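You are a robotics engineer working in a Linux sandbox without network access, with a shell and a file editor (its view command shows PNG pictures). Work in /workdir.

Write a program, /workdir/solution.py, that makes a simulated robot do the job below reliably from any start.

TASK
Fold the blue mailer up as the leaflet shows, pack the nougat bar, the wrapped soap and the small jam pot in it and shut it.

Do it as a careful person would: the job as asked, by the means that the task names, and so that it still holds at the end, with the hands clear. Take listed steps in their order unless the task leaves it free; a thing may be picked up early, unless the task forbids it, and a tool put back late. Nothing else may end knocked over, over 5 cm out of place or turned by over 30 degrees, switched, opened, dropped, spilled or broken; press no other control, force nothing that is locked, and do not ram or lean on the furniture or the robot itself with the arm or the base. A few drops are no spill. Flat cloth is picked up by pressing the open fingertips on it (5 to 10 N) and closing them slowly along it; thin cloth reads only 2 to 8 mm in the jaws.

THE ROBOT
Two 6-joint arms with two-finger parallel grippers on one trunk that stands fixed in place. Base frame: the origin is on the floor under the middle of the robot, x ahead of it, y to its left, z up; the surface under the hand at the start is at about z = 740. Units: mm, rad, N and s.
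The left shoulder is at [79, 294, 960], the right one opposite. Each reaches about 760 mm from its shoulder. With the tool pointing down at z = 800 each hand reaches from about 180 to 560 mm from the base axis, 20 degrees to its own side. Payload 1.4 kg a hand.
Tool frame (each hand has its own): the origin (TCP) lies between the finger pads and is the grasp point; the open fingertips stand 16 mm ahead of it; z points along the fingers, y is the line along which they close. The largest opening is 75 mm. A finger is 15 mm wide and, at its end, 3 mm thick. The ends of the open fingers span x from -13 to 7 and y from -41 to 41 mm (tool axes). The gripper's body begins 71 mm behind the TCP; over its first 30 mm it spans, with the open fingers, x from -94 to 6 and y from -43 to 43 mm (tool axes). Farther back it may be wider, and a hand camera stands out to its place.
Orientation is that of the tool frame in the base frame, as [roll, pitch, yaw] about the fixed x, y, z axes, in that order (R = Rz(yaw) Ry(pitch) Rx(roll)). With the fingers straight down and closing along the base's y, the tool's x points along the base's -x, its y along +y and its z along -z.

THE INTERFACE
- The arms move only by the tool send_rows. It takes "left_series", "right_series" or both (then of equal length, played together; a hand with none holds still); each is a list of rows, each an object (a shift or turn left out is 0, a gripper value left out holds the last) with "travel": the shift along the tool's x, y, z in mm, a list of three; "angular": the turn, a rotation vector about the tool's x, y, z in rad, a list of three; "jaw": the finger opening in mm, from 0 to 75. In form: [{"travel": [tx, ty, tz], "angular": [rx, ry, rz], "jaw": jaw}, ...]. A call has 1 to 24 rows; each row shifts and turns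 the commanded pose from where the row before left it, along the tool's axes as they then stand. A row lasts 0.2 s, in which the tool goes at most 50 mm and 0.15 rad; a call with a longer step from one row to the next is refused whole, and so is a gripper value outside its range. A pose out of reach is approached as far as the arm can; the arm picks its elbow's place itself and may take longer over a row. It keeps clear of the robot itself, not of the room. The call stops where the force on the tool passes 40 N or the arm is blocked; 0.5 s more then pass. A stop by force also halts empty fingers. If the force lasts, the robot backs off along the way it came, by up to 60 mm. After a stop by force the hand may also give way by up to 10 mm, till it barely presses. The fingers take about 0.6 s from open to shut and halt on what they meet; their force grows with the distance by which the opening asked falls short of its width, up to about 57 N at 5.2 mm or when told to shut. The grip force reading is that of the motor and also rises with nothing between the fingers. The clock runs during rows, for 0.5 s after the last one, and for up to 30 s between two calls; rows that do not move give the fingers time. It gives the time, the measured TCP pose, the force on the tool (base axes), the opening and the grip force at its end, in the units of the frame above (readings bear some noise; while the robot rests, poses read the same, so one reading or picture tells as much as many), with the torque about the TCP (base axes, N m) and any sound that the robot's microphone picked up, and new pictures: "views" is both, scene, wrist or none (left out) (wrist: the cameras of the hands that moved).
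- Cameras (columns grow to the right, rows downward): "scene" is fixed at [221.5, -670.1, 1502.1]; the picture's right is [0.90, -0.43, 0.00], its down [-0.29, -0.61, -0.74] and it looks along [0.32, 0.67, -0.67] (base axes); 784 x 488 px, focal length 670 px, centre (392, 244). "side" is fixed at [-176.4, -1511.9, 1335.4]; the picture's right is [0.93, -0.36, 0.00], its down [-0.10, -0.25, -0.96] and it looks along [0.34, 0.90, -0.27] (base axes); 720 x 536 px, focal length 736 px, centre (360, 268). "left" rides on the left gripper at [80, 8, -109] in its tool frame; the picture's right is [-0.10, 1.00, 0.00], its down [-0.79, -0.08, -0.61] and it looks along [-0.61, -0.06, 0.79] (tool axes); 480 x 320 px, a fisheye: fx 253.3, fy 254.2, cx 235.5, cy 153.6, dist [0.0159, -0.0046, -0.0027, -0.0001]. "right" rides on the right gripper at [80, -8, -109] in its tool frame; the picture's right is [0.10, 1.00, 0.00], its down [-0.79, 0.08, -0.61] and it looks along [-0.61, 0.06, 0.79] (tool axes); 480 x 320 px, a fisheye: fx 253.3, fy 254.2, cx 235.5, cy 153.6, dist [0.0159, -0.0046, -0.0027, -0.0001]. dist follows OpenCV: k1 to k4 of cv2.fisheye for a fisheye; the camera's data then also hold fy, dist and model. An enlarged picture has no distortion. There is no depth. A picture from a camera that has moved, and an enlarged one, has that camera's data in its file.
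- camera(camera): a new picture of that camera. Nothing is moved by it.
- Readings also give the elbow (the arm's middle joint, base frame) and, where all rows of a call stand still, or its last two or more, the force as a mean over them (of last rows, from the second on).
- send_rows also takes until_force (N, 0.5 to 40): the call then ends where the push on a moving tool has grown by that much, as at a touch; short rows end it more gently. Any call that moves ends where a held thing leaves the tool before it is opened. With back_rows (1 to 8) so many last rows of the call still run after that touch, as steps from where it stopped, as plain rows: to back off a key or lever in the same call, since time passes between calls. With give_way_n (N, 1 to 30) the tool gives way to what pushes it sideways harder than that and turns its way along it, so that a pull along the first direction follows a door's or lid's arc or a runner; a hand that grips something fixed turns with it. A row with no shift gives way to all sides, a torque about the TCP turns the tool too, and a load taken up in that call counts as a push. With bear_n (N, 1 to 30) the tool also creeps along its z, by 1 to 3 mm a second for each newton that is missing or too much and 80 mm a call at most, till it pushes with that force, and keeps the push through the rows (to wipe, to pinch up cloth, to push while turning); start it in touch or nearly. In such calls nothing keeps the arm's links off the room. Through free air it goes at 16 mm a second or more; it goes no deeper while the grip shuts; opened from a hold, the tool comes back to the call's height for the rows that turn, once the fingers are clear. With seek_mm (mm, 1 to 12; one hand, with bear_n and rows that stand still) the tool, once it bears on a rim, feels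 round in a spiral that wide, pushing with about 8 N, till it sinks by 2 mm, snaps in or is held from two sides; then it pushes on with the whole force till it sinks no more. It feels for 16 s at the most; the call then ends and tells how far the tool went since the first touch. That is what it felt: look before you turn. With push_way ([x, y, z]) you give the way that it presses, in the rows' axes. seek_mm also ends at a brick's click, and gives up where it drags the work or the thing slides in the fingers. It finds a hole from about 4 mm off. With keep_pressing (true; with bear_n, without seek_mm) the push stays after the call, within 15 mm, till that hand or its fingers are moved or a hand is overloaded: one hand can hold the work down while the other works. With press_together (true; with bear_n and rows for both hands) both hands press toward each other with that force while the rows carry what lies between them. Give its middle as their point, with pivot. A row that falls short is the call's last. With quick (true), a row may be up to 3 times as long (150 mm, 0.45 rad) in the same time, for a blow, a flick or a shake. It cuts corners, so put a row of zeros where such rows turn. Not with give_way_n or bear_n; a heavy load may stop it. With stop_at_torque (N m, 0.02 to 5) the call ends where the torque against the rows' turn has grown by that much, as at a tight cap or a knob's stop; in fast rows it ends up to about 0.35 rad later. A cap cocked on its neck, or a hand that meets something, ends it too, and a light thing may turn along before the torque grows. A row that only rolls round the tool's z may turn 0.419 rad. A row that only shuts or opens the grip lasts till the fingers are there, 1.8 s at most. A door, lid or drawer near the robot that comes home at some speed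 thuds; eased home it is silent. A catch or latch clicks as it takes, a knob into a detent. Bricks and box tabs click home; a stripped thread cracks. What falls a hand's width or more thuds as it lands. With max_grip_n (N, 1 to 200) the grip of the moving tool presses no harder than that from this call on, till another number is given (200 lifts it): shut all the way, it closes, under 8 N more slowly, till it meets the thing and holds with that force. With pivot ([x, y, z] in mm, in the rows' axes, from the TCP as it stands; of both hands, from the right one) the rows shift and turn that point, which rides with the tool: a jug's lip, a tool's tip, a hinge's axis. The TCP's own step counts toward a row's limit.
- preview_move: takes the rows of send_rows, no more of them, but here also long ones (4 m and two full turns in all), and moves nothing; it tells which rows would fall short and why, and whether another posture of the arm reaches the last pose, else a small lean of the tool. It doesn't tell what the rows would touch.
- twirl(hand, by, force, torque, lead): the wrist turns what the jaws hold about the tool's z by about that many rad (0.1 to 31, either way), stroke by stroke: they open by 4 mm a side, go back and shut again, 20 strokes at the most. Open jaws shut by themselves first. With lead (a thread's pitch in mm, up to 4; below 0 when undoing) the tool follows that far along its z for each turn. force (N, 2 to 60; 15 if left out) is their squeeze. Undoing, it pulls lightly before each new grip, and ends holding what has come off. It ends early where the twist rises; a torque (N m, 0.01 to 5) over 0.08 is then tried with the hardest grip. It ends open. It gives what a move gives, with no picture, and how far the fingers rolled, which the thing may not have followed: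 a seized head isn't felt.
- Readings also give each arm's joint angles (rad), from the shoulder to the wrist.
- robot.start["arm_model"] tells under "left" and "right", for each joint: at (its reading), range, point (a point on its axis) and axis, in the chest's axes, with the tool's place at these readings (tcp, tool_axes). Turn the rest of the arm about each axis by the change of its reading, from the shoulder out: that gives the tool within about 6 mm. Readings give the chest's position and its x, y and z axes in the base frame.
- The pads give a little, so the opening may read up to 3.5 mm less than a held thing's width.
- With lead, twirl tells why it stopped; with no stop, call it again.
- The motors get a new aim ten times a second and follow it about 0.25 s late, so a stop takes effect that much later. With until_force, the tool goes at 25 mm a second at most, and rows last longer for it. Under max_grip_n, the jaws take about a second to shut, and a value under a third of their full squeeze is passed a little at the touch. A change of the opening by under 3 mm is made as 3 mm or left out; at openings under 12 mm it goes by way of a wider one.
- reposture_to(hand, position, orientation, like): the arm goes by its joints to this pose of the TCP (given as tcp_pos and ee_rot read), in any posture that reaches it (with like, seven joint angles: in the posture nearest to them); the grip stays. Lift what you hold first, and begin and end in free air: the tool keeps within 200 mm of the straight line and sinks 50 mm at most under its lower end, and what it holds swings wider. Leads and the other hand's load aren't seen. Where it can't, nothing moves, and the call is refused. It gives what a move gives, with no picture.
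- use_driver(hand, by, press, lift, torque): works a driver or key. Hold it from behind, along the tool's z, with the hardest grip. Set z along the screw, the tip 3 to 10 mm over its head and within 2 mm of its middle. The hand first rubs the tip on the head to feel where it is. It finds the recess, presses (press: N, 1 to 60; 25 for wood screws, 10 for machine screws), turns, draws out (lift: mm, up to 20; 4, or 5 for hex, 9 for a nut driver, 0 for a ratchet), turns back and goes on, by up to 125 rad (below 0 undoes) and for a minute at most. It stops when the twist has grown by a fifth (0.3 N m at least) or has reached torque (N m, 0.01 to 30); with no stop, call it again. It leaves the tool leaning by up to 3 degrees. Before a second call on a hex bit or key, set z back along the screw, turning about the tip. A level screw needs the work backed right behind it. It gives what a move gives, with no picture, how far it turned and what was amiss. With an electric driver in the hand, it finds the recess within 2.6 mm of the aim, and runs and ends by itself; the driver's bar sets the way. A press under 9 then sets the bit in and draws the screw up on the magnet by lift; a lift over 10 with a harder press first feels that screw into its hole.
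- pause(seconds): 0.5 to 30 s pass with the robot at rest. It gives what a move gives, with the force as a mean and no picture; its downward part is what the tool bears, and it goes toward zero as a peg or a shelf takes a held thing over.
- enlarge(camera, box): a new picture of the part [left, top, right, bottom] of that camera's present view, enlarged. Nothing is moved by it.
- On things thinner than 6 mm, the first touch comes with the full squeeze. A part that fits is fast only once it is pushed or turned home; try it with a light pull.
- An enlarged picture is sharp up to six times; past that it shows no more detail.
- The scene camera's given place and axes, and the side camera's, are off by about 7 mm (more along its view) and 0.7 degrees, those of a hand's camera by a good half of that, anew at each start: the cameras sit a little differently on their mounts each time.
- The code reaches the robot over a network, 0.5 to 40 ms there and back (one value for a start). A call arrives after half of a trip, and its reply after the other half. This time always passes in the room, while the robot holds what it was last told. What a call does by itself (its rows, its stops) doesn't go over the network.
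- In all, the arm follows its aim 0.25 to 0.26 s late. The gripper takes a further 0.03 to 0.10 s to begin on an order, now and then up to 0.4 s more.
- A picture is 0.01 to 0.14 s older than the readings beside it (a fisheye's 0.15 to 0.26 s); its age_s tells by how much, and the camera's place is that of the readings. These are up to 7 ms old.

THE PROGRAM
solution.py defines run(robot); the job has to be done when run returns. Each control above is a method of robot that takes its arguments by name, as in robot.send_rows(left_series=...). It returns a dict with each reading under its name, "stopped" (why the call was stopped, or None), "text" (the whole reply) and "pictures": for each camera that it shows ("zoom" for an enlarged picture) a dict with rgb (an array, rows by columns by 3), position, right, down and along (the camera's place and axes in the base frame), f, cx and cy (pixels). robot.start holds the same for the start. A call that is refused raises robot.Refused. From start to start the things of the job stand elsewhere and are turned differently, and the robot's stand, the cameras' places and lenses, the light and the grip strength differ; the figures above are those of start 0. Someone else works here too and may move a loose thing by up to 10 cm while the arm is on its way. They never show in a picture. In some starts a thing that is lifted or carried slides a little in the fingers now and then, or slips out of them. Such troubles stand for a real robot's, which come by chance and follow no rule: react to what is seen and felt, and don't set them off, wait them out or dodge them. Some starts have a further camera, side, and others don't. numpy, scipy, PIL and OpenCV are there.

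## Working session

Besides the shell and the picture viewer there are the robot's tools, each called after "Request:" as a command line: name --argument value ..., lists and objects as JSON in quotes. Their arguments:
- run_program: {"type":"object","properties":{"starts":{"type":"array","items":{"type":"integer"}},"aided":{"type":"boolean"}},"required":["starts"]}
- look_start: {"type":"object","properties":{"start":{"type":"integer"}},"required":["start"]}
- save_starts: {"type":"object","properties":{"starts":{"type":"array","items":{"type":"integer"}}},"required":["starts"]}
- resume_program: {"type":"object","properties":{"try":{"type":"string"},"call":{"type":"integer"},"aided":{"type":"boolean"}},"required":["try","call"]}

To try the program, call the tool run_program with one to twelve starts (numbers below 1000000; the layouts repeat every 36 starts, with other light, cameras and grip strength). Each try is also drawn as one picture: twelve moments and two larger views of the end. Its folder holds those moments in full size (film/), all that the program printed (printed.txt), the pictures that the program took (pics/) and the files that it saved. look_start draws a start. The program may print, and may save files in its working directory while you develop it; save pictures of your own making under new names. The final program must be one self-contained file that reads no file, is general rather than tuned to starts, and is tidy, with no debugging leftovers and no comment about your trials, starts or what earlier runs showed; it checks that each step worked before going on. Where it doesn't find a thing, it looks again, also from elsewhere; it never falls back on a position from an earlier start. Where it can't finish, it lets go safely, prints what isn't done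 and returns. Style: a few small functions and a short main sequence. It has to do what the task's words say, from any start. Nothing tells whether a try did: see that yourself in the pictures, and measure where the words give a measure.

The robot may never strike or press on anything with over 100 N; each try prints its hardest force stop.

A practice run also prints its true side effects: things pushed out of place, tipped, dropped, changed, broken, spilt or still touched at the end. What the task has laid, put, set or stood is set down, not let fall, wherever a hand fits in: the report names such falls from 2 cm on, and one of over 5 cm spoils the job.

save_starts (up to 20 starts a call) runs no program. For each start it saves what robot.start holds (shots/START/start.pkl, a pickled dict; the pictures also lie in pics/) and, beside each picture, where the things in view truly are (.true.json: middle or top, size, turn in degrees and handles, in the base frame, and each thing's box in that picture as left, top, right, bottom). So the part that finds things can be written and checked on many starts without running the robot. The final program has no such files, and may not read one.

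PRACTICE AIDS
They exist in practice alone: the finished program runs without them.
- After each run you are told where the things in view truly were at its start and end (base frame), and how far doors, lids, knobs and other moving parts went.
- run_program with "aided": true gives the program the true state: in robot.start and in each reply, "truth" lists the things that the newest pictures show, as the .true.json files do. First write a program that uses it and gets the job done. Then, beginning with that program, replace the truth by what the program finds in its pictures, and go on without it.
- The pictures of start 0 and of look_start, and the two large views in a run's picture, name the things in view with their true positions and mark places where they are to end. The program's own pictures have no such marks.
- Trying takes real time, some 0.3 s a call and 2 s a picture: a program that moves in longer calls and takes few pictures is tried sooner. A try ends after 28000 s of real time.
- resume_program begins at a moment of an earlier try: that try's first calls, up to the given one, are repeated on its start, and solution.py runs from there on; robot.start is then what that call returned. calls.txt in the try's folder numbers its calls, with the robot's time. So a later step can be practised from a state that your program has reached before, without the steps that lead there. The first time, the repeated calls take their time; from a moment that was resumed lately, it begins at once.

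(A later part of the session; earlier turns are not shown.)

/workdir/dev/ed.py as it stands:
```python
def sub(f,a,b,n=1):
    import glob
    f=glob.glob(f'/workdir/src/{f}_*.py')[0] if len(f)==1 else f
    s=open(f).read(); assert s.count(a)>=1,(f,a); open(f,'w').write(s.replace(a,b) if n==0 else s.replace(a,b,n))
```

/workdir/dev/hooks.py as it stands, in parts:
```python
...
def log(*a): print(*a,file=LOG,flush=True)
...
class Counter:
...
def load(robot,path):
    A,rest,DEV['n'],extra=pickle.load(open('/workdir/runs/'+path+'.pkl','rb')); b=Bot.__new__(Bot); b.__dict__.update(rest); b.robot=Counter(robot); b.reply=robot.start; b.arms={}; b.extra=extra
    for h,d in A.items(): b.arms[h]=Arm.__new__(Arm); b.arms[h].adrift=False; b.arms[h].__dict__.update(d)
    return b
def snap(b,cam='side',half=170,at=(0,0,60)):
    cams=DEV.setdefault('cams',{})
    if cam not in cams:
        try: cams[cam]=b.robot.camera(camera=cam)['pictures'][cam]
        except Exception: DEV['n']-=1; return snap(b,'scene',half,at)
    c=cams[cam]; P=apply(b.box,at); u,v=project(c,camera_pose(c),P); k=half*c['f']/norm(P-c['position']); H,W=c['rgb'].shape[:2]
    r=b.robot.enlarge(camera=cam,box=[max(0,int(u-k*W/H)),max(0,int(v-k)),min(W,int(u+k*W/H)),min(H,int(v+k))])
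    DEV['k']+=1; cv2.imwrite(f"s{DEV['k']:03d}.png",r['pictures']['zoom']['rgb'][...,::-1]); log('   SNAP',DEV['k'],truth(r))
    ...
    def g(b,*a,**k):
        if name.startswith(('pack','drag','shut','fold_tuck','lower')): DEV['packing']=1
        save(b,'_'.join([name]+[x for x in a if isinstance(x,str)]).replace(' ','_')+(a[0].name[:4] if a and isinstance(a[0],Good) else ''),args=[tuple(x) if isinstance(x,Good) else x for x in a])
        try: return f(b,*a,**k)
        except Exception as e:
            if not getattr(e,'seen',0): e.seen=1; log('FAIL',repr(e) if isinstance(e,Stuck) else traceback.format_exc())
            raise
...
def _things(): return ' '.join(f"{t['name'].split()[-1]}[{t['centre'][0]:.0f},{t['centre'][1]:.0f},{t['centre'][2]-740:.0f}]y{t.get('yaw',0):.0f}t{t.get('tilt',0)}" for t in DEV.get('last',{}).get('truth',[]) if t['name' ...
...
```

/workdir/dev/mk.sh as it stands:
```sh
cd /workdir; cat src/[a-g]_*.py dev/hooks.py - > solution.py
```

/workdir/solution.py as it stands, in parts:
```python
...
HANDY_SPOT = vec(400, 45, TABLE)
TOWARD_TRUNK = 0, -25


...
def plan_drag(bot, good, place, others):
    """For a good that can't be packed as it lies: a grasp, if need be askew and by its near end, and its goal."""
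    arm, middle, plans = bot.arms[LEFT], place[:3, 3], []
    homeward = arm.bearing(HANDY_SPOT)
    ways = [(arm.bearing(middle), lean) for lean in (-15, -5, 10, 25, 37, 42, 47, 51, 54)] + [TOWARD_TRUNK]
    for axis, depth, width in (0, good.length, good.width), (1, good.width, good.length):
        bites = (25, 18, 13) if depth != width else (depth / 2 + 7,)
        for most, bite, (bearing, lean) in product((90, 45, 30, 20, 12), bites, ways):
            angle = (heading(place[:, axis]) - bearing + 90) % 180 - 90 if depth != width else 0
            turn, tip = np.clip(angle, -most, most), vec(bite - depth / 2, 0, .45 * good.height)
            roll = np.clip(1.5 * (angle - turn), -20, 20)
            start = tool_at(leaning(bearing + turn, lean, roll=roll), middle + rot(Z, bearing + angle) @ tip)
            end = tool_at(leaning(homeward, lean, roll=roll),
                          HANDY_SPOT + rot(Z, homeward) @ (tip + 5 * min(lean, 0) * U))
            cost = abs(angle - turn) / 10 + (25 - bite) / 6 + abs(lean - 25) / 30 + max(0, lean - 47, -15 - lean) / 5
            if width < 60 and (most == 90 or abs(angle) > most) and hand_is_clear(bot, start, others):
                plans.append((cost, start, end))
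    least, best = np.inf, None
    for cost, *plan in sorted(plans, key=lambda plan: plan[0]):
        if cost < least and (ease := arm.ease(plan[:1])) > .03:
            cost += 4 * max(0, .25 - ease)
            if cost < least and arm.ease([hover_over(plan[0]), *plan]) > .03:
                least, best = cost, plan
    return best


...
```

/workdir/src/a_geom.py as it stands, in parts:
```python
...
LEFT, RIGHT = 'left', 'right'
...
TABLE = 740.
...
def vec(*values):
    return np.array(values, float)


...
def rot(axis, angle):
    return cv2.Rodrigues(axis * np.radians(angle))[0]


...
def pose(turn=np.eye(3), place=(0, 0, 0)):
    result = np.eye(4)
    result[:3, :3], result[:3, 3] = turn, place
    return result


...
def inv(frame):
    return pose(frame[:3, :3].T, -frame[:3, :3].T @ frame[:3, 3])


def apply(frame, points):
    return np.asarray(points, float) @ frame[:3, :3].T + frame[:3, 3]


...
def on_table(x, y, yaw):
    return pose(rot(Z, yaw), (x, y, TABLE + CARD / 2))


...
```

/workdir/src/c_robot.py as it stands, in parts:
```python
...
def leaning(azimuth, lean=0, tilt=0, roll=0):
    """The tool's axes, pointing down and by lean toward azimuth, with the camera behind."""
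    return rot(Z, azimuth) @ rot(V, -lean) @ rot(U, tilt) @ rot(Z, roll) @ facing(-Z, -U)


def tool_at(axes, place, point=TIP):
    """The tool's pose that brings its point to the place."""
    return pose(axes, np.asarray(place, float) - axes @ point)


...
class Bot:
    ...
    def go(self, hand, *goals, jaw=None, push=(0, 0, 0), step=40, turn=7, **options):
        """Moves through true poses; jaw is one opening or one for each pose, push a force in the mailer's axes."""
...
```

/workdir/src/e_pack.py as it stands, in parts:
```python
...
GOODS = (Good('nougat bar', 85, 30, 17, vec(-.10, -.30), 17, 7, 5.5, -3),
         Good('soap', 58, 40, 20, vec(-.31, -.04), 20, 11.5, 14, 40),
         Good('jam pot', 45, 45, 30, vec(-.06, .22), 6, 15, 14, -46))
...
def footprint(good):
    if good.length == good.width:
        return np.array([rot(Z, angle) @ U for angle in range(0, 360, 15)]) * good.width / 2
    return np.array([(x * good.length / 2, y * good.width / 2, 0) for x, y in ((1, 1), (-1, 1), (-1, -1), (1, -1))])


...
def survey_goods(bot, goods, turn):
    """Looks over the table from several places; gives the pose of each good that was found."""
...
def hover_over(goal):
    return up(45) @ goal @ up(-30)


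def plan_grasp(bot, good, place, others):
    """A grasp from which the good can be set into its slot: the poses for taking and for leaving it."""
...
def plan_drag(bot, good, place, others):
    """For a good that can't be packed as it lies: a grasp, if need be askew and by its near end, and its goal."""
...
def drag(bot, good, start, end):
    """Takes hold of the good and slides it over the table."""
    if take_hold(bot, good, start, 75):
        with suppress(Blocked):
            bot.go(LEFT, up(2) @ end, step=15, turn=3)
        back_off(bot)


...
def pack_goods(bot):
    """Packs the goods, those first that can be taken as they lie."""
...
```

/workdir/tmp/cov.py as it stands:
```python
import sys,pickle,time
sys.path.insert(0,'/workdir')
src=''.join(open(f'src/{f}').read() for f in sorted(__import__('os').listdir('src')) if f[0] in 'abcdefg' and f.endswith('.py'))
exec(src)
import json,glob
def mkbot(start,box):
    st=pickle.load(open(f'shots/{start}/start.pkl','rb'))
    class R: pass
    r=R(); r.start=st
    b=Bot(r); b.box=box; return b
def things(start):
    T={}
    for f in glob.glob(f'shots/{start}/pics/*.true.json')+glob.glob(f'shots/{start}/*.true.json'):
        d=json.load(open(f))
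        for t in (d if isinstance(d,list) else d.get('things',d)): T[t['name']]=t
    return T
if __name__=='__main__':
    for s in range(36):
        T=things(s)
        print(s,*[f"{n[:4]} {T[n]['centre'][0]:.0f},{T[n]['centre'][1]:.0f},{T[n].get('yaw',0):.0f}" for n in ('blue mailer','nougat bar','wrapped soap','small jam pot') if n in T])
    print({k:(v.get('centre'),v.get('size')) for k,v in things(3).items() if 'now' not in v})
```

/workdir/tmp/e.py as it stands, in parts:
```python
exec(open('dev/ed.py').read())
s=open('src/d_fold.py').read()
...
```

Request:
run_program --starts '[399]' --aided true

```text
start 399: the program ran to its end; ended at 580 s after 364 calls; force stops 0; side effects: none; picture: runs/118_start399/film.png
truly, at the start (base frame, mm): blue mailer middle [326.0, -225.0, 741.0], turned -81.0 degrees; nougat bar middle [386.0, 136.0, 748.0], turned 98.0 degrees; blue mailer inside top [330.0, -224.0, 743.0], turned -81.0 degrees; wrapped soap middle [327.0, 90.0, 750.0], turned 95.0 degrees; small jam pot middle [241.0, 167.0, 755.0], turned -102.0 degrees; blue mailer left inner wall middle [297.0, -36.0, 741.0], turned to 0.0 degrees (shut 90.0, open 0.0); blue mailer left wall top middle [302.0, -69.0, 741.0], turned to 0.0 degrees (shut 90.0, open 0.0); blue mailer back wall middle [412.0, -211.0, 741.0], turned to -0.0 degrees (shut 90.0, open 0.0); blue mailer front wall middle [241.0, -238.0, 741.0], turned to 0.0 degrees (shut 90.0, open 0.0); blue mailer left outer wall middle [307.0, -102.0, 741.0], turned to -0.0 degrees (shut 90.0, open 0.0); blue mailer right outer wall middle [345.0, -347.0, 741.0], turned to -0.0 degrees (shut 90.0, open 0.0); blue mailer left back ear middle [393.0, -98.0, 741.0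], turned to 0.0 degrees (shut 90.0, open 0.0); blue mailer left front ear middle [224.0, -125.0, 741.0], turned to -0.0 degrees (shut 90.0, open 0.0); blue mailer right back ear middle [429.0, -325.0, 741.0], turned to 0.0 degrees (shut 90.0, open 0.0); blue mailer right front ear middle [259.0, -352.0, 741.0], turned to -0.0 degrees (shut 90.0, open 0.0); blue mailer right wall top middle [351.0, -381.0, 741.0], turned to 0.0 degrees (shut 90.0, open 0.0)
truly, at the end (base frame, mm): blue mailer middle [414.0, -85.0, 741.0], turned -89.0 degrees; blue mailer right wall top middle [415.0, -175.0, 803.0], turned to 75.7 degrees (shut 90.0, open 0.0); blue mailer right outer wall middle [415.0, -178.0, 772.0], turned to 89.7 degrees (shut 90.0, open 0.0); blue mailer right inner wall middle [415.0, -171.0, 774.0], turned to 103.4 degrees (shut 90.0, open 0.0); blue mailer right lid wing middle [415.0, -165.0, 778.0], turned to 94.0 degrees (shut 90.0, open 0.0); blue mailer front wall middle [357.0, -85.0, 772.0], turned to 89.2 degrees (shut 90.0, open 0.0); blue mailer tuck flap middle [360.0, -85.0, 771.0], turned to 88.4 degrees (shut 90.0, open 0.0); blue mailer lid middle [414.0, -85.0, 800.0], turned to 91.2 degrees (shut 90.0, open 0.0); blue mailer back wall middle [470.0, -84.0, 772.0], turned to 91.2 degrees (shut 90.0, open 0.0); blue mailer left wall top middle [413.0, 6.0, 803.0], turned to 80.7 degrees (shut 90.0, open 0.0); blue mailer left lid wing middle [413.0, -8.0, 778.0], turned to 103.3 degrees (shut 90.0, open 0.0); blue mailer left outer wall middle [413.0, 9.0, 772.0], turned to 89.6 degrees (shut 90.0, open 0.0)
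truly, parts that move: blue mailer left inner wall turns from 90 (shut) to 0 (open) degrees: 0 at the start, -0.3 to 120.2 on the way, 98.5 at the end; blue mailer left wall top turns from 90 (shut) to 0 (open) degrees: 0 at the start, -0.8 to 80.8 on the way, 80.7 at the end; blue mailer back wall turns from 90 (shut) to 0 (open) degrees: -0 at the start, -1 to 92.4 on the way, 91.2 at the end; blue mailer front wall turns from 90 (shut) to 0 (open) degrees: 0 at the start, 0 to 137.8 on the way, 89.2 at the end; blue mailer left outer wall turns from 90 (shut) to 0 (open) degrees: -0 at the start, -4.1 to 90.4 on the way, 89.6 at the end; blue mailer right outer wall turns from 90 (shut) to 0 (open) degrees: -0 at the start, -1.2 to 90.4 on the way, 89.7 at the end; blue mailer left back ear turns from 90 (shut) to 0 (open) degrees: 0 at the start, -0.8 to 172 on the way, 89.5 at the end; blue mailer left front ear turns from 90 (shut) to 0 (open) degrees: -0 at the start, -2.7 to 167.3 on the way, 89.5 at the end
The mailer is folded, packed and shut.
```

```bash
cd /workdir && sed -n '/SAVED pack_goods/,/SAVED shut_mailer/p' runs/118_start399/log.txt | grep -v -E " pack to|LOOK" | cut -c1-210
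```

```text
SAVED pack_goods at call 262
263 l 417 survey_goods to -343,215,199 e 1,-0,-1 F 2,0,1 w 74.9 g0 | rwt=78 riw=102 bw=89 fw=89 [408,-196,0] y-40 t0
  GOOD nougat bar 0.77 (array([385., 140.]), 98) | bar[386,136,8]y98t0 soap[327,90,10]y95t0 pot[241,167,15]y-102t0
  GOOD soap 0.70 (array([325.,  93.]), 96) | bar[386,136,8]y98t0 soap[327,90,10]y95t0 pot[241,167,15]y-102t0
  GOOD jam pot 0.75 (array([238., 168.]), 0) | bar[386,136,8]y98t0 soap[327,90,10]y95t0 pot[241,167,15]y-102t0
267 l 424 pack_goods to -348,180,85 e -1,0,1 F -4,-2,0 w 74.9 g0 | bar[386,136,8]y98t0 soap[327,90,10]y95t0 pot[241,167,15]y-102t0
  GOOD jam pot 0.70 (array([238., 168.]), 0) | bar[386,136,8]y98t0 soap[327,90,10]y95t0 pot[241,167,15]y-102t0
SAVED packjam  at call 269
   TEXT 270 left hand out of reach, approached as far as the arm can: row 7 (row 7: the arm would meet the robot's body; short by 6.0 mm and 0.0 rad)
271 l 428 take_hold to -347,167,14 e -1,1,1 F -0,1,2 w 66.9 g0 | bar[386,136,8]y98t0 soap[327,90,10]y95t0 pot[241,167,15]y-102t0
272 l 431 take_hold to -347,167,15 e -1,0,1 F -0,-0,-0 w 44.2 g14 | bar[386,136,8]y98t0 soap[327,90,10]y95t0 pot[241,167,15]y-102t0
   TEXT 279 left hand out of reach, approached as far as the arm can: row 12 (row 12: the arm can't take that pose from this posture; short by 13.0 mm and 0.0 rad
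   TEXT 280 left hand out of reach, approached as far as the arm can: row 1 (row 1: the arm can't take that pose from this posture; short by 12.0 mm and 0.0 rad)
   TEXT 281 left hand out of reach, approached as far as the arm can: row 1 (row 1: the arm can't take that pose from this posture; short by 11.0 mm and 0.0 rad)
   TEXT 282 left hand out of reach, approached as far as the arm can: row 1 (row 1: the arm can't take that pose from this posture; short by 11.0 mm and 0.0 rad)
   TEXT 286 left hand out of reach, approached as far as the arm can: row 1 (row 1: the arm is stretched; short by 25.0 mm and 0.0 rad)
288 l 454 pack_goods to -263,178,79 e 1,-0,-1 F 3,0,-2 w 75.0 g0 | bar[386,136,8]y98t0 soap[327,90,10]y95t0 pot[374,-217,18]y-15t0
  GOOD soap 0.73 (array([325.,  92.]), 94) | bar[386,136,8]y98t0 soap[327,90,10]y95t0 pot[374,-217,18]y-15t0
SAVED packsoap at call 291
292 l 458 take_hold to -250,167,8 e -0,-1,1 F -3,1,3 w 62.1 g0 | bar[386,136,8]y98t0 soap[327,90,10]y95t0 pot[374,-217,18]y-15t0
293 l 461 take_hold to -250,167,9 e 0,-1,-0 F 1,-0,0 w 39.4 g14 | bar[386,136,8]y98t0 soap[328,89,10]y94t0 pot[374,-217,18]y-15t0
304 l 479 pack_goods to -250,252,75 e 1,0,0 F 3,1,-0 w 75.0 g0 | bar[386,136,8]y98t0 soap[438,-167,13]y140t0 pot[374,-217,18]y-15t0
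  GOOD nougat bar 0.87 (array([383., 138.]), 97) | bar[386,136,8]y98t0 soap[438,-167,13]y140t0 pot[374,-217,18]y-15t0
SAVED packnoug at call 306
307 l 483 take_hold to -238,240,4 e -1,-0,1 F -4,-2,2 w 52.0 g0 | bar[386,136,8]y98t0 soap[438,-167,13]y140t0 pot[374,-217,18]y-15t0
308 l 486 take_hold to -238,240,5 e 0,0,1 F -2,-1,1 w 29.1 g6 | bar[385,136,9]y97t0 soap[438,-167,13]y140t0 pot[374,-217,18]y-15t0
SAVED shut_mailer at call 318
```

```bash
cd /workdir && sh dev/mk.sh <<'E'
def run(robot):
    b=load(robot,'118_start399/pack_goods'); DEV['packing']=1
    try:
        P=survey_goods(b,GOODS,0); g=GOODS[2]; now=P[g.name]; target=pose(np.eye(3),(208,80,TABLE))
        start=tool_at(leaning(0,-25),target[:3,3]+vec(7,0,13.5)); hold=now@inv(target)@start
        b.go(LEFT,hover_over(hold),jaw=75); drag(b,g,hold,start)
        log('STAGED'); pack_goods(b); log('DONE',_things()); snap(b,'scene',250,(-150,100,0))
    except Exception: log(traceback.format_exc())
E
```

```text
(no output)
```

Request:
resume_program --try "118_start399" --call 262 --aided true

```text
start 399: the program ran to its end; ended at 535 s after 71 calls; force stops 0; side effects: none; picture: runs/119_start399/film.png
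truly, at the start (base frame, mm): blue mailer middle [326.0, -225.0, 741.0], turned -81.0 degrees; nougat bar middle [386.0, 136.0, 748.0], turned 98.0 degrees; blue mailer inside top [330.0, -224.0, 743.0], turned -81.0 degrees; wrapped soap middle [327.0, 90.0, 750.0], turned 95.0 degrees; small jam pot middle [241.0, 167.0, 755.0], turned -102.0 degrees; blue mailer left inner wall middle [297.0, -36.0, 741.0], turned to 0.0 degrees (shut 90.0, open 0.0); blue mailer left wall top middle [302.0, -69.0, 741.0], turned to 0.0 degrees (shut 90.0, open 0.0); blue mailer back wall middle [412.0, -211.0, 741.0], turned to -0.0 degrees (shut 90.0, open 0.0); blue mailer front wall middle [241.0, -238.0, 741.0], turned to 0.0 degrees (shut 90.0, open 0.0); blue mailer left outer wall middle [307.0, -102.0, 741.0], turned to -0.0 degrees (shut 90.0, open 0.0); blue mailer right outer wall middle [345.0, -347.0, 741.0], turned to -0.0 degrees (shut 90.0, open 0.0); blue mailer left back ear middle [393.0, -98.0, 741.0], turned to 0.0 degrees (shut 90.0, open 0.0); blue mailer left front ear middle [224.0, -125.0, 741.0], turned to -0.0 degrees (shut 90.0, open 0.0); blue mailer right back ear middle [429.0, -325.0, 741.0], turned to 0.0 degrees (shut 90.0, open 0.0); blue mailer right front ear middle [259.0, -352.0, 741.0], turned to -0.0 degrees (shut 90.0, open 0.0); blue mailer right wall top middle [351.0, -381.0, 741.0], turned to 0.0 degrees (shut 90.0, open 0.0)
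truly, at the end (base frame, mm): blue mailer middle [407.0, -197.0, 741.0], turned -130.0 degrees; nougat bar middle [410.0, -199.0, 751.0], turned 140.0 degrees; blue mailer inside top [410.0, -200.0, 743.0], turned -130.0 degrees; wrapped soap middle [438.0, -165.0, 753.0], turned 139.0 degrees; small jam pot middle [374.0, -226.0, 758.0], turned -112.0 degrees; blue mailer left lid wing middle [519.0, -154.0, 858.0], turned to 0.0 degrees (shut 90.0, open 0.0); blue mailer left wall top middle [465.0, -128.0, 803.0], turned to 80.8 degrees (shut 90.0, open 0.0); blue mailer left front ear middle [440.0, -107.0, 771.0], turned to 89.5 degrees (shut 90.0, open 0.0); blue mailer left outer wall middle [467.0, -125.0, 772.0], turned to 89.6 degrees (shut 90.0, open 0.0); blue mailer left inner wall middle [462.0, -131.0, 774.0], turned to 98.4 degrees (shut 90.0, open 0.0); blue mailer left back ear middle [489.0, -148.0, 771.0], turned to 89.5 degrees (shut 90.0, open 0.0); blue mailer right lid wing middle [385.0, -315.0, 858.0], turned to 0.1 degrees (shut 90.0, open 0.0); blue mailer lid middle [452.0, -234.0, 857.0], turned to -0.1 degrees (shut 90.0, open 0.0); blue mailer tuck flap middle [453.0, -235.0, 939.0], turned to 0.5 degrees (shut 90.0, open 0.0); blue mailer right wall top middle [349.0, -266.0, 803.0], turned to 77.7 degrees (shut 90.0, open 0.0); blue mailer front wall middle [363.0, -161.0, 772.0], turned to 89.1 degrees (shut 90.0, open 0.0)
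truly, parts that move: blue mailer left inner wall turns from 90 (shut) to 0 (open) degrees: 0 at the start, -0.3 to 120.2 on the way, 98.4 at the end; blue mailer left wall top turns from 90 (shut) to 0 (open) degrees: 0 at the start, -0.8 to 80.8 on the way, 80.8 at the end; blue mailer back wall turns from 90 (shut) to 0 (open) degrees: -0 at the start, -1 to 92.4 on the way, 89.1 at the end; blue mailer front wall turns from 90 (shut) to 0 (open) degrees: 0 at the start, 0 to 137.8 on the way, 89.1 at the end; blue mailer left outer wall turns from 90 (shut) to 0 (open) degrees: -0 at the start, -4.1 to 90.4 on the way, 89.6 at the end; blue mailer right outer wall turns from 90 (shut) to 0 (open) degrees: -0 at the start, -1.2 to 90.4 on the way, 89.7 at the end; blue mailer left back ear turns from 90 (shut) to 0 (open) degrees: 0 at the start, -0.8 to 172 on the way, 89.5 at the end; blue mailer left front ear turns from 90 (shut) to 0 (open) degrees: -0 at the start, -2.7 to 167.3 on the way, 89.5 at the end
```

```bash
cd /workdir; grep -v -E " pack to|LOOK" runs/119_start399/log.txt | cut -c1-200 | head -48
```

```text
263 l 417 survey_goods to -343,215,199 e 1,-0,-1 F 2,1,2 w 74.9 g0 | rwt=78 riw=102 bw=89 fw=89 [408,-196,0] y-40 t0
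  GOOD nougat bar 0.77 (array([385., 140.]), 98) | bar[386,136,8]y98t0 soap[327,90,10]y95t0 pot[241,167,15]y-102t0
  GOOD soap 0.70 (array([325.,  93.]), 96) | bar[386,136,8]y98t0 soap[327,90,10]y95t0 pot[241,167,15]y-102t0
  GOOD jam pot 0.75 (array([237., 168.]), 0) | bar[386,136,8]y98t0 soap[327,90,10]y95t0 pot[241,167,15]y-102t0
267 l 422 run to -333,182,84 e -0,-0,0 F -1,-0,1 w 74.9 g0 | rwt=78 riw=102 bw=89 fw=89 [408,-196,0] y-40 t0
SAVED dragjam  at call 267
268 l 424 take_hold to -343,173,12 e -0,1,-0 F -0,1,1 w 74.9 g0 | bar[386,136,8]y98t0 soap[327,90,10]y95t0 pot[241,167,15]y-102t0
269 l 428 take_hold to -343,173,13 e 0,0,-1 F 1,1,-0 w 43.5 g10 | bar[386,136,8]y98t0 soap[327,90,10]y95t0 pot[241,166,15]y-102t0
270 l 430 drag to -308,87,14 e 0,1,-1 F -3,-0,2 w 43.5 g10 | bar[386,136,8]y98t0 soap[327,90,10]y95t0 pot[213,80,16]y-102t1
271 l 431 back_off to -308,87,14 e 0,1,-1 F -1,0,0 w 74.6 g0 | bar[386,136,8]y98t0 soap[327,90,10]y95t0 pot[213,79,15]y-102t0
272 l 432 back_off to -299,95,86 e -1,-1,-1 F 1,1,-2 w 74.6 g0 | bar[386,136,8]y98t0 soap[327,90,10]y95t0 pot[213,79,15]y-102t0
STAGED
SAVED pack_goods at call 272
273 l 434 survey_goods to -343,215,199 e -0,-1,1 F -4,-1,-2 w 74.6 g0 | rwt=78 riw=102 bw=89 fw=89 [408,-196,0] y-40 t0
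  GOOD nougat bar 0.77 (array([384., 139.]), 98) | bar[386,136,8]y98t0 soap[327,90,10]y95t0 pot[213,79,15]y-102t0
  GOOD soap 0.70 (array([324.,  93.]), 96) | bar[386,136,8]y98t0 soap[327,90,10]y95t0 pot[213,79,15]y-102t0
  GOOD jam pot 0.67 (array([209.,  79.]), 0) | bar[386,136,8]y98t0 soap[327,90,10]y95t0 pot[213,79,15]y-102t0
276 l 439 pack_goods to -248,182,81 e -1,-0,1 F -1,-0,3 w 74.6 g0 | bar[386,136,8]y98t0 soap[327,90,10]y95t0 pot[213,79,15]y-102t0
  GOOD soap 0.74 (array([325.,  92.]), 94) | bar[386,136,8]y98t0 soap[327,90,10]y95t0 pot[213,79,15]y-102t0
SAVED packsoap at call 278
279 l 443 take_hold to -235,171,10 e -0,-0,1 F 0,1,2 w 61.6 g0 | bar[386,136,8]y98t0 soap[327,90,10]y95t0 pot[213,79,15]y-102t0
280 l 446 take_hold to -235,171,11 e -1,0,-0 F 2,-0,1 w 39.5 g10 | bar[386,136,8]y98t0 soap[327,90,10]y94t0 pot[213,79,15]y-102t0
291 l 464 pack_goods to -249,250,74 e 2,-1,1 F 3,2,-1 w 75.0 g0 | bar[386,136,8]y98t0 soap[437,-166,13]y139t0 pot[213,79,15]y-102t0
  GOOD nougat bar 0.87 (array([383., 138.]), 97) | bar[386,136,8]y98t0 soap[437,-166,13]y139t0 pot[213,79,15]y-102t0
SAVED packnoug at call 293
294 l 468 take_hold to -237,239,3 e -0,0,2 F -1,1,1 w 52.0 g0 | bar[386,136,8]y98t0 soap[437,-166,13]y139t0 pot[213,79,15]y-102t0
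295 l 471 take_hold to -237,239,4 e -0,0,0 F 0,1,0 w 29.1 g7 | bar[385,136,9]y97t0 soap[437,-166,13]y139t0 pot[213,79,15]y-102t0
306 l 491 pack_goods to -312,90,82 e 1,2,-1 F 4,1,-2 w 74.7 g0 | bar[411,-198,11]y139t0 soap[439,-165,13]y138t0 pot[213,79,15]y-102t0
  GOOD jam pot 0.82 (array([209.,  80.]), 0) | bar[411,-198,11]y139t0 soap[439,-165,13]y138t0 pot[213,79,15]y-102t0
SAVED dragjam  at call 308
309 l 494 take_hold to -322,82,10 e -0,2,2 F -0,-0,2 w 74.7 g0 | bar[411,-198,11]y139t0 soap[439,-165,13]y138t0 pot[213,79,15]y-102t0
310 l 498 take_hold to -322,82,11 e 0,1,1 F -0,0,-1 w 43.5 g10 | bar[411,-198,11]y139t0 soap[439,-165,13]y138t0 pot[213,80,15]y-102t0
311 l 501 drag to -278,168,12 e 2,0,-0 F -3,-1,0 w 43.5 g9 | bar[411,-198,11]y139t0 soap[439,-165,13]y138t0 pot[304,116,15]y-139t1
312 l 502 back_off to -278,168,12 e 2,0,-0 F -3,-0,0 w 74.6 g0 | bar[411,-198,11]y139t0 soap[439,-165,13]y138t0 pot[305,116,15]y-139t0
313 l 504 back_off to -265,169,85 e 0,0,-1 F -1,-0,-1 w 74.6 g0 | bar[411,-198,11]y139t0 soap[439,-165,13]y138t0 pot[305,116,15]y-139t0
314 l 506 survey_goods to -360,208,196 e 1,0,1 F 0,-0,-0 w 74.6 g0 | rwt=78 riw=102 bw=89 fw=89 [409,-196,0] y-40 t0
  GOOD jam pot 0.68 (array([301., 116.]), 0) | bar[411,-198,11]y139t0 soap[439,-165,13]y138t0 pot[305,116,15]y-139t0
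317 l 509 pack_goods to -293,171,82 e 0,1,1 F 2,1,1 w 74.6 g0 | bar[411,-198,11]y139t0 soap[439,-165,13]y138t0 pot[305,116,15]y-139t0
  GOOD jam pot 0.67 (array([301., 117.]), 0) | bar[411,-198,11]y139t0 soap[439,-165,13]y138t0 pot[305,116,15]y-139t0
SAVED packjam  at call 319
320 l 512 take_hold to -279,164,12 e -0,0,1 F -1,0,2 w 66.6 g0 | bar[411,-198,11]y139t0 soap[439,-165,13]y138t0 pot[305,116,15]y-139t0
321 l 516 take_hold to -279,164,13 e 1,1,0 F 1,0,1 w 44.3 g8 | bar[411,-198,11]y139t0 soap[439,-165,13]y138t0 pot[304,116,15]y-139t0
DONE bar[410,-199,11]y140t0 soap[438,-165,13]y139t0 pot[374,-226,18]y-112t0
   SNAP 4 lwt=81 liw=98 rwt=78 fw=89 [407,-197,0] y-40 t0
```

```bash
cd /workdir && sh dev/mk.sh <<'E'
def run(robot):
    global GOODS
    b=load(robot,'119_start399/packnoug'); DEV['packing']=1
    try:
        g=GOODS[0]; take=b.extra['args'][1]; now=pose(rot(Z,98),(384,138,TABLE)); target=pose(rot(Z,90),(270,175,TABLE))
        drag(b,g,take,target@inv(now)@take)
        f=lambda x,z: tool_at(leaning(0,-25),(x,175,TABLE+z))
        b.go(LEFT,f(305,70),jaw=40); b.go(LEFT,f(305,7),f(228,7),f(245,10),f(270,80),step=12)
        log('STAGED',_things()); GOODS=(GOODS[0],GOODS[2]); pack_goods(b); log('DONE',_things())
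    except Exception: log(traceback.format_exc())
E
```

```text
(no output)
```

Request:
resume_program --try "119_start399" --call 293 --aided true

```text
start 399: the program ran to its end; ended at 590 s after 65 calls; force stops 0; side effects: none; picture: runs/120_start399/film.png
truly, at the start (base frame, mm): blue mailer middle [326.0, -225.0, 741.0], turned -81.0 degrees; nougat bar middle [386.0, 136.0, 748.0], turned 98.0 degrees; blue mailer inside top [330.0, -224.0, 743.0], turned -81.0 degrees; wrapped soap middle [327.0, 90.0, 750.0], turned 95.0 degrees; small jam pot middle [241.0, 167.0, 755.0], turned -102.0 degrees; blue mailer left inner wall middle [297.0, -36.0, 741.0], turned to 0.0 degrees (shut 90.0, open 0.0); blue mailer left wall top middle [302.0, -69.0, 741.0], turned to 0.0 degrees (shut 90.0, open 0.0); blue mailer back wall middle [412.0, -211.0, 741.0], turned to -0.0 degrees (shut 90.0, open 0.0); blue mailer front wall middle [241.0, -238.0, 741.0], turned to 0.0 degrees (shut 90.0, open 0.0); blue mailer left outer wall middle [307.0, -102.0, 741.0], turned to -0.0 degrees (shut 90.0, open 0.0); blue mailer right outer wall middle [345.0, -347.0, 741.0], turned to -0.0 degrees (shut 90.0, open 0.0); blue mailer left back ear middle [393.0, -98.0, 741.0], turned to 0.0 degrees (shut 90.0, open 0.0); blue mailer left front ear middle [224.0, -125.0, 741.0], turned to -0.0 degrees (shut 90.0, open 0.0); blue mailer right back ear middle [429.0, -325.0, 741.0], turned to 0.0 degrees (shut 90.0, open 0.0); blue mailer right front ear middle [259.0, -352.0, 741.0], turned to -0.0 degrees (shut 90.0, open 0.0); blue mailer right wall top middle [351.0, -381.0, 741.0], turned to 0.0 degrees (shut 90.0, open 0.0)
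truly, at the end (base frame, mm): blue mailer middle [407.0, -197.0, 741.0], turned -130.0 degrees; nougat bar middle [411.0, -198.0, 751.0], turned 139.0 degrees; blue mailer inside top [410.0, -200.0, 743.0], turned -130.0 degrees; wrapped soap middle [438.0, -165.0, 753.0], turned 139.0 degrees; small jam pot middle [376.0, -227.0, 758.0], turned -113.0 degrees; blue mailer left lid wing middle [519.0, -155.0, 858.0], turned to 0.0 degrees (shut 90.0, open 0.0); blue mailer left wall top middle [465.0, -128.0, 803.0], turned to 80.8 degrees (shut 90.0, open 0.0); blue mailer left front ear middle [441.0, -108.0, 771.0], turned to 89.5 degrees (shut 90.0, open 0.0); blue mailer left outer wall middle [467.0, -126.0, 772.0], turned to 89.6 degrees (shut 90.0, open 0.0); blue mailer left inner wall middle [463.0, -131.0, 774.0], turned to 98.4 degrees (shut 90.0, open 0.0); blue mailer left back ear middle [490.0, -149.0, 771.0], turned to 89.5 degrees (shut 90.0, open 0.0); blue mailer right lid wing middle [385.0, -315.0, 858.0], turned to 0.1 degrees (shut 90.0, open 0.0); blue mailer lid middle [452.0, -235.0, 857.0], turned to -0.2 degrees (shut 90.0, open 0.0); blue mailer tuck flap middle [453.0, -236.0, 939.0], turned to 0.5 degrees (shut 90.0, open 0.0); blue mailer front wall middle [364.0, -161.0, 772.0], turned to 89.2 degrees (shut 90.0, open 0.0); blue mailer right wall top middle [349.0, -266.0, 803.0], turned to 77.7 degrees (shut 90.0, open 0.0)
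truly, parts that move: blue mailer left inner wall turns from 90 (shut) to 0 (open) degrees: 0 at the start, 0 to 98.4 on the way, 98.4 at the end; blue mailer left wall top turns from 90 (shut) to 0 (open) degrees: 0 at the start, 0 to 80.8 on the way, 80.8 at the end; blue mailer back wall turns from 90 (shut) to 0 (open) degrees: -0 at the start, -0 to 89.1 on the way, 89.1 at the end; blue mailer front wall turns from 90 (shut) to 0 (open) degrees: 0 at the start, 0 to 89.2 on the way, 89.2 at the end; blue mailer left outer wall turns from 90 (shut) to 0 (open) degrees: -0 at the start, -0 to 89.6 on the way, 89.6 at the end; blue mailer right outer wall turns from 90 (shut) to 0 (open) degrees: -0 at the start, -0 to 89.7 on the way, 89.7 at the end; blue mailer left back ear turns from 90 (shut) to 0 (open) degrees: 0 at the start, 0 to 89.5 on the way, 89.5 at the end; blue mailer left front ear turns from 90 (shut) to 0 (open) degrees: -0 at the start, -0 to 89.5 on the way, 89.5 at the end
```

```bash
cd /workdir; grep -v -E " pack to|LOOK" runs/120_start399/log.txt | sed 's/soap\[[^ ]* //' | cut -c1-170 | head -60
```

```text
SAVED dragnoug at call 293
294 l 468 take_hold to -237,239,3 e 0,1,2 F 3,2,0 w 75.0 g0 | bar[386,136,8]y98t0 pot[213,79,15]y-102t0
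295 l 472 take_hold to -237,239,4 e -0,0,0 F 0,0,-0 w 29.0 g8 | bar[385,136,9]y97t0 pot[213,79,15]y-102t0
296 l 475 drag to -347,193,5 e -1,0,-0 F 3,1,-1 w 29.0 g9 | bar[271,173,9]y89t1 pot[213,79,15]y-102t0
297 l 476 back_off to -347,193,5 e -0,-0,0 F 1,1,-2 w 75.0 g0 | bar[270,173,8]y89t0 pot[213,79,15]y-102t0
298 l 477 back_off to -357,205,75 e -1,0,0 F 0,-0,-2 w 75.0 g0 | bar[270,173,8]y89t0 pot[213,79,15]y-102t0
299 l 481 run to -317,212,66 e 1,1,1 F -3,-2,2 w 40.0 g0 | rwt=78 riw=102 bw=89 fw=89 lwt=81 [408,-196,0] y-40 t0
300 l 486 run to -343,189,76 e 0,-1,1 F 2,2,-3 w 40.0 g0 | rwt=78 riw=102 bw=89 fw=89 lwt=81 [408,-196,0] y-40 t0
STAGED bar[213,174,8]y90t0 pot[213,79,15]y-102t0
SAVED pack_goods at call 300
301 l 488 survey_goods to -360,209,196 e 1,1,0 F 3,2,-0 w 75.0 g0 | rwt=78 riw=102 bw=89 fw=89 lwt=81 [408,-196,0] y-40 t0
  GOOD nougat bar 0.57 (array([211., 176.]), 86) | bar[213,174,8]y90t0 pot[213,79,15]y-102t0
  GOOD jam pot 0.67 (array([209.,  79.]), 0) | bar[213,174,8]y90t0 pot[213,79,15]y-102t0
304 l 494 pack_goods to -372,149,75 e -0,0,1 F 2,1,0 w 75.0 g0 | bar[213,174,8]y90t0 pot[213,79,15]y-102t0
  GOOD nougat bar 0.71 (array([210., 176.]), 90) | bar[213,174,8]y90t0 pot[213,79,15]y-102t0
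SAVED dragnoug at call 306
307 l 500 take_hold to -400,164,3 e -1,-1,2 F -0,1,2 w 75.0 g0 | bar[213,174,8]y90t0 pot[213,79,15]y-102t0
   TEXT 308 stopped in row 1 (left hand): the held thing left the tool; the commanded pose is now the measured one
310 l 506 take_hold to -400,164,4 e -7,-1,5 F 3,0,4 w 29.4 g6 | bar[233,174,8]y139t0 pot[213,79,15]y-102t0
311 l 508 drag to -301,166,6 e -5,0,4 F -7,0,4 w 29.4 g6 | bar[304,105,8]y124t0 pot[213,79,15]y-102t0
312 l 510 back_off to -301,166,6 e -0,0,-0 F 3,-1,-0 w 74.7 g0 | bar[304,105,8]y124t0 pot[213,79,15]y-102t0
313 l 511 back_off to -289,167,78 e -0,0,-2 F 1,-0,-3 w 74.7 g0 | bar[304,105,8]y124t0 pot[213,79,15]y-102t0
314 l 513 survey_goods to -360,209,196 e 1,1,-1 F -0,0,-1 w 74.7 g0 | rwt=78 riw=102 bw=89 fw=89 lwt=81 [408,-196,0] y-40 t0
  GOOD nougat bar 0.80 (array([300., 108.]), 123) | bar[304,105,8]y124t0 pot[213,79,15]y-102t0
318 l 518 pack_goods to -297,164,73 e -1,1,1 F 1,1,-0 w 74.7 g0 | bar[304,105,8]y124t0 pot[213,79,15]y-102t0
  GOOD nougat bar 0.87 (array([301., 106.]), 123) | bar[304,105,8]y124t0 pot[213,79,15]y-102t0
SAVED packnoug at call 320
321 l 522 take_hold to -279,159,3 e -0,-0,0 F -3,-0,3 w 51.7 g0 | bar[304,105,8]y124t0 pot[213,79,15]y-102t0
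322 l 525 take_hold to -279,159,4 e -1,-0,-0 F 1,1,0 w 29.1 g6 | bar[303,105,9]y123t0 pot[213,79,15]y-102t0
333 l 546 pack_goods to -312,91,82 e 0,1,-1 F 6,1,-1 w 75.0 g0 | bar[409,-200,11]y139t0 pot[213,79,15]y-102t0
  GOOD jam pot 0.84 (array([210.,  80.]), 0) | bar[409,-200,11]y139t0 pot[213,79,15]y-102t0
SAVED dragjam  at call 335
336 l 550 take_hold to -321,83,10 e -0,1,1 F 1,1,-0 w 75.0 g0 | bar[409,-200,11]y139t0 pot[213,79,15]y-102t0
337 l 554 take_hold to -321,83,10 e 0,1,-1 F 2,-1,1 w 43.2 g14 | bar[409,-200,11]y139t0 pot[213,79,15]y-102t0
338 l 557 drag to -278,169,12 e 3,0,-2 F -5,-1,0 w 43.2 g14 | bar[409,-200,11]y139t0 pot[304,115,15]y-139t1
339 l 558 back_off to -278,169,12 e 3,-0,-2 F -2,-1,2 w 75.0 g0 | bar[409,-200,11]y139t0 pot[304,116,15]y-139t0
340 l 560 back_off to -266,170,84 e 0,-0,-2 F 1,-0,-2 w 75.0 g0 | bar[409,-200,11]y139t0 pot[304,116,15]y-139t0
341 l 561 survey_goods to -361,209,196 e 1,1,-1 F 4,1,1 w 75.0 g0 | rwt=78 riw=102 bw=89 fw=89 lwt=81 [409,-196,0] y-40 t0
  GOOD jam pot 0.69 (array([300., 115.]), 0) | bar[409,-200,11]y139t0 pot[304,116,15]y-139t0
344 l 565 pack_goods to -293,170,81 e -0,1,-0 F 2,0,2 w 75.0 g0 | bar[409,-200,11]y139t0 pot[304,116,15]y-139t0
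  GOOD jam pot 0.68 (array([302., 118.]), 0) | bar[409,-200,11]y139t0 pot[304,116,15]y-139t0
SAVED packjam  at call 346
347 l 568 take_hold to -279,166,11 e -0,1,-0 F -3,1,2 w 67.0 g0 | bar[409,-200,11]y139t0 pot[304,116,15]y-139t0
348 l 572 take_hold to -279,166,12 e -0,1,-2 F -1,-0,-1 w 44.2 g13 | bar[409,-200,11]y139t0 pot[306,116,15]y-139t0
DONE bar[411,-198,11]y139t0 pot[376,-227,18]y-113t0
```

```bash
cd /workdir && cat > tmp/cov4.py <<'E'
from cov import *
import sys
b=mkbot(3,on_table(400,-190,-40))
for gi,yaw in eval(sys.argv[1]):
    g=GOODS[gi]; print(f'{g.name[:4]} {yaw} x=200..840/40')
    for y in range(320,-161,-40):
        row=''
        for x in range(200,841,40):
            p=pose(rot(Z,yaw),(x,y,TABLE)); q=apply(inv(b.box)@p,footprint(g))
            if np.all(abs(q[:,:2])<(65,100),1).any() or np.all(abs(apply(inv(b.box),p[:3,3])[:2])<(65,100)): c='#'
            else: c='G' if plan_grasp(b,g,p,[]) else 'd' if plan_drag(b,g,p,[]) else '.'
            row+=c
        print(f'{y:4d}',row,flush=True)
E
(OMP_NUM_THREADS=1 timeout 560 python3 tmp/cov4.py "[(2,0),(1,0),(1,60),(1,120)]" > tmp/o1.txt & OMP_NUM_THREADS=1 timeout 560 python3 tmp/cov4.py "[(0,0),(0,45),(0,90),(0,135)]" > tmp/o2.txt; wait); python3 - <<'E'
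a=open('/workdir/tmp/o1.txt').read().splitlines(); b=open('/workdir/tmp/o2.txt').read().splitlines()
for m in (a,b):
    m+=['']*(56-len(m))
    for r in range(14): print(''.join(f'{m[k*14+r][:24]:25s}' for k in range(4)))
E
```

```text
jam  0 x=200..840/40     soap 0 x=200..840/40     soap 60 x=200..840/40    soap 120 x=200..840/40   
 320 ddGGGGGGGGGGGdd..    320 ddddGGGGGGGGGdd..    320 ddGGGGGGGGGGddd..    320 ddGGGGGGGGGdddd..   
 280 dGGGGGGGGGGGGdd..    280 ddddGGGGGGGGGdd..    280 ddGGGGGGGGGdddd..                            
 240 dGGGGGGGGGGGGdd..    240 ddddGGGGGGGGGdd..    240 ddGGGGGGGGGdddd..                            
 200 dGGGGGGGGGGGGdd..    200 ddddGGGGGGGGGdd..    200 ddGGGGGGGGGdddd..                            
 160 dGGGGGGGGGGGGd...    160 ddddGGGGGGGGGdd..    160 dGGGGGGGGGddddd..                            
 120 dGGGGGGGGGGGdd...    120 ddddGGGGGGGGddd..    120 dGGGGGGGGddddd...                            
  80 dGGGGGGGGGGGdd...     80 ddddGGGGGGGGdd...     80 dGGGGGGdGddddd...                            
  40 dGGGGGGGGGGGd....     40 ddddGGGGGGGddd...     40 dGGGGGGGdddddd...                            
   0 dGGGGGGGGGGdd....      0 ddddGGGGGGGddd...      0 dGGGGGGGddddd....                            
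 -40 dGGGGG..GGGdd....    -40 ddddddddddddd....    -40 dGGGGdddddddd....                            
 -80 dGGGd##...dd.....    -80 ddddd##..ddd.....    -80 dGGGd##d.ddd.....                            
-120 .GGd####.........   -120 dddd#####.dd.....   -120 .GGd#####ddd.....                            
-160 .Gd######........   -160 .dd######.d......   -160 .Gd######.d......                            
noug 0 x=200..840/40     noug 45 x=200..840/40    noug 90 x=200..840/40    noug 135 x=200..840/40   
 320 ddddGGGGGGGGGddd.    320 .ddGGGGGGGGGddd..    320 .dGGGGGGGGddddd..    320 .ddGGGGGGGGGddd..   
 280 ddddGGGGGGGGGddd.    280 .ddGGGGGGGGGddd..    280 .dGGGGGGGGddddd..    280 .ddGGGGGGGGGddd..   
 240 ddddGGGGGGGGGddd.    240 .ddGGGGGGGGGddd..    240 .dGGGGGGGGddddd..    240 .ddGGGGGGGGGddd..   
 200 ddddGGGGGGGGGdd..    200 .ddGGGGGGGGGddd..    200 .dGGGGGGGGddddd..    200 .ddGGGGGGGGGddd..   
 160 ddddGGGGGGGGGdd..    160 dddGGGGGGGGdddd..    160 .GGGGGGGGGddddd..    160 .ddGGGGGGGGGddd..   
 120 ddddGGGGGGGGddd..    120 dGdGGGGGGGGdddd..    120 .GGGGGGGGGdddd...    120 .ddGGGGGGGGGddd..   
  80 ddddGGGGGGGGddd..     80 dGGGGGGGdGdddd...     80 .GGGGGGGGGdddd...     80 .ddGGGGGGGGGddd..   
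  40 ddddGGGGGGGddd...     40 dGGGGGGddddddd...     40 .GGGGGGGGGdddd...     40 .ddGGGGGGGGGdd...   
   0 ddddGdGGGGGddd...      0 dGGGGGdddddddd...      0 .GGGGGGGGGdddd...      0 .ddGGGdGGGGddd...   
 -40 dddddddd.d..d....    -40 dGGGGd#d....d....    -40 .GGGd##dddddd....    -40 .ddGG#d.GGGdd....   
 -80 dddd#d##.........    -80 dGGGd###.........    -80 .dGG####ddddd....    -80 .ddG###..Gddd....   
-120 dd.######........   -120 dGGd#####........   -120 .dGd#####ddd.....   -120 ..d#####..dd.....   
-160 ...######........   -160 dGd######........   -160 .dd#####..d......                            
```

```bash
cd /workdir && python3 - <<'E'
exec(open('dev/ed.py').read())
sub('e','''TOWARD_TRUNK = 0, -25
''','')
sub('e','''    """For a good that can't be packed as it lies: a grasp, if need be askew and by its near end, and its goal."""
''','''    """For a good that can't be packed as it lies: a grasp, if need be askew and by its near end, and its goal.

    The hand points away from the shoulder or, to keep its camera off the trunk, leans straight back toward that.
    """
''')
sub('e',' + [TOWARD_TRUNK]',' + [(0, -25)]')
E
cat src/[a-g]_*.py > solution.py; cp solution.py old/final121.py; diff old/final117.py solution.py; awk 'length>120' solution.py | wc -l; python3 -c "import solution" && echo ok; grep -n -E "open\(|pickle|truth|DEV" solution.py | head
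```

```text
1285c1285,1288
<     """For a good that can't be packed as it lies: a grasp, if need be askew and by its near end, and its goal."""
---
>     """For a good that can't be packed as it lies: a grasp, if need be askew and by its near end, and its goal.
> 
>     The hand points away from the shoulder or, to keep its camera off the trunk, leans straight back toward that.
>     """
1287c1290,1291
<     bearing, homeward = arm.bearing(middle), arm.bearing(HANDY_SPOT)
---
>     homeward = arm.bearing(HANDY_SPOT)
>     ways = [(arm.bearing(middle), lean) for lean in (-15, -5, 10, 25, 37, 42, 47, 51, 54)] + [(0, -25)]
1289d1292
<         angle = (heading(place[:, axis]) - bearing + 90) % 180 - 90 if depth != width else 0
1291c1294,1295
<         for most, bite, lean in product((90, 45, 30, 20, 12), bites, (-15, -5, 10, 25, 37, 42, 47, 51, 54)):
---
>         for most, bite, (bearing, lean) in product((90, 45, 30, 20, 12), bites, ways):
>             angle = (heading(place[:, axis]) - bearing + 90) % 180 - 90 if depth != width else 0
1297c1301
<             cost = abs(angle - turn) / 10 + (25 - bite) / 6 + abs(lean - 25) / 30 + max(0, lean - 47) / 5
---
>             cost = abs(angle - turn) / 10 + (25 - bite) / 6 + abs(lean - 25) / 30 + max(0, lean - 47, -15 - lean) / 5
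0
ok
```

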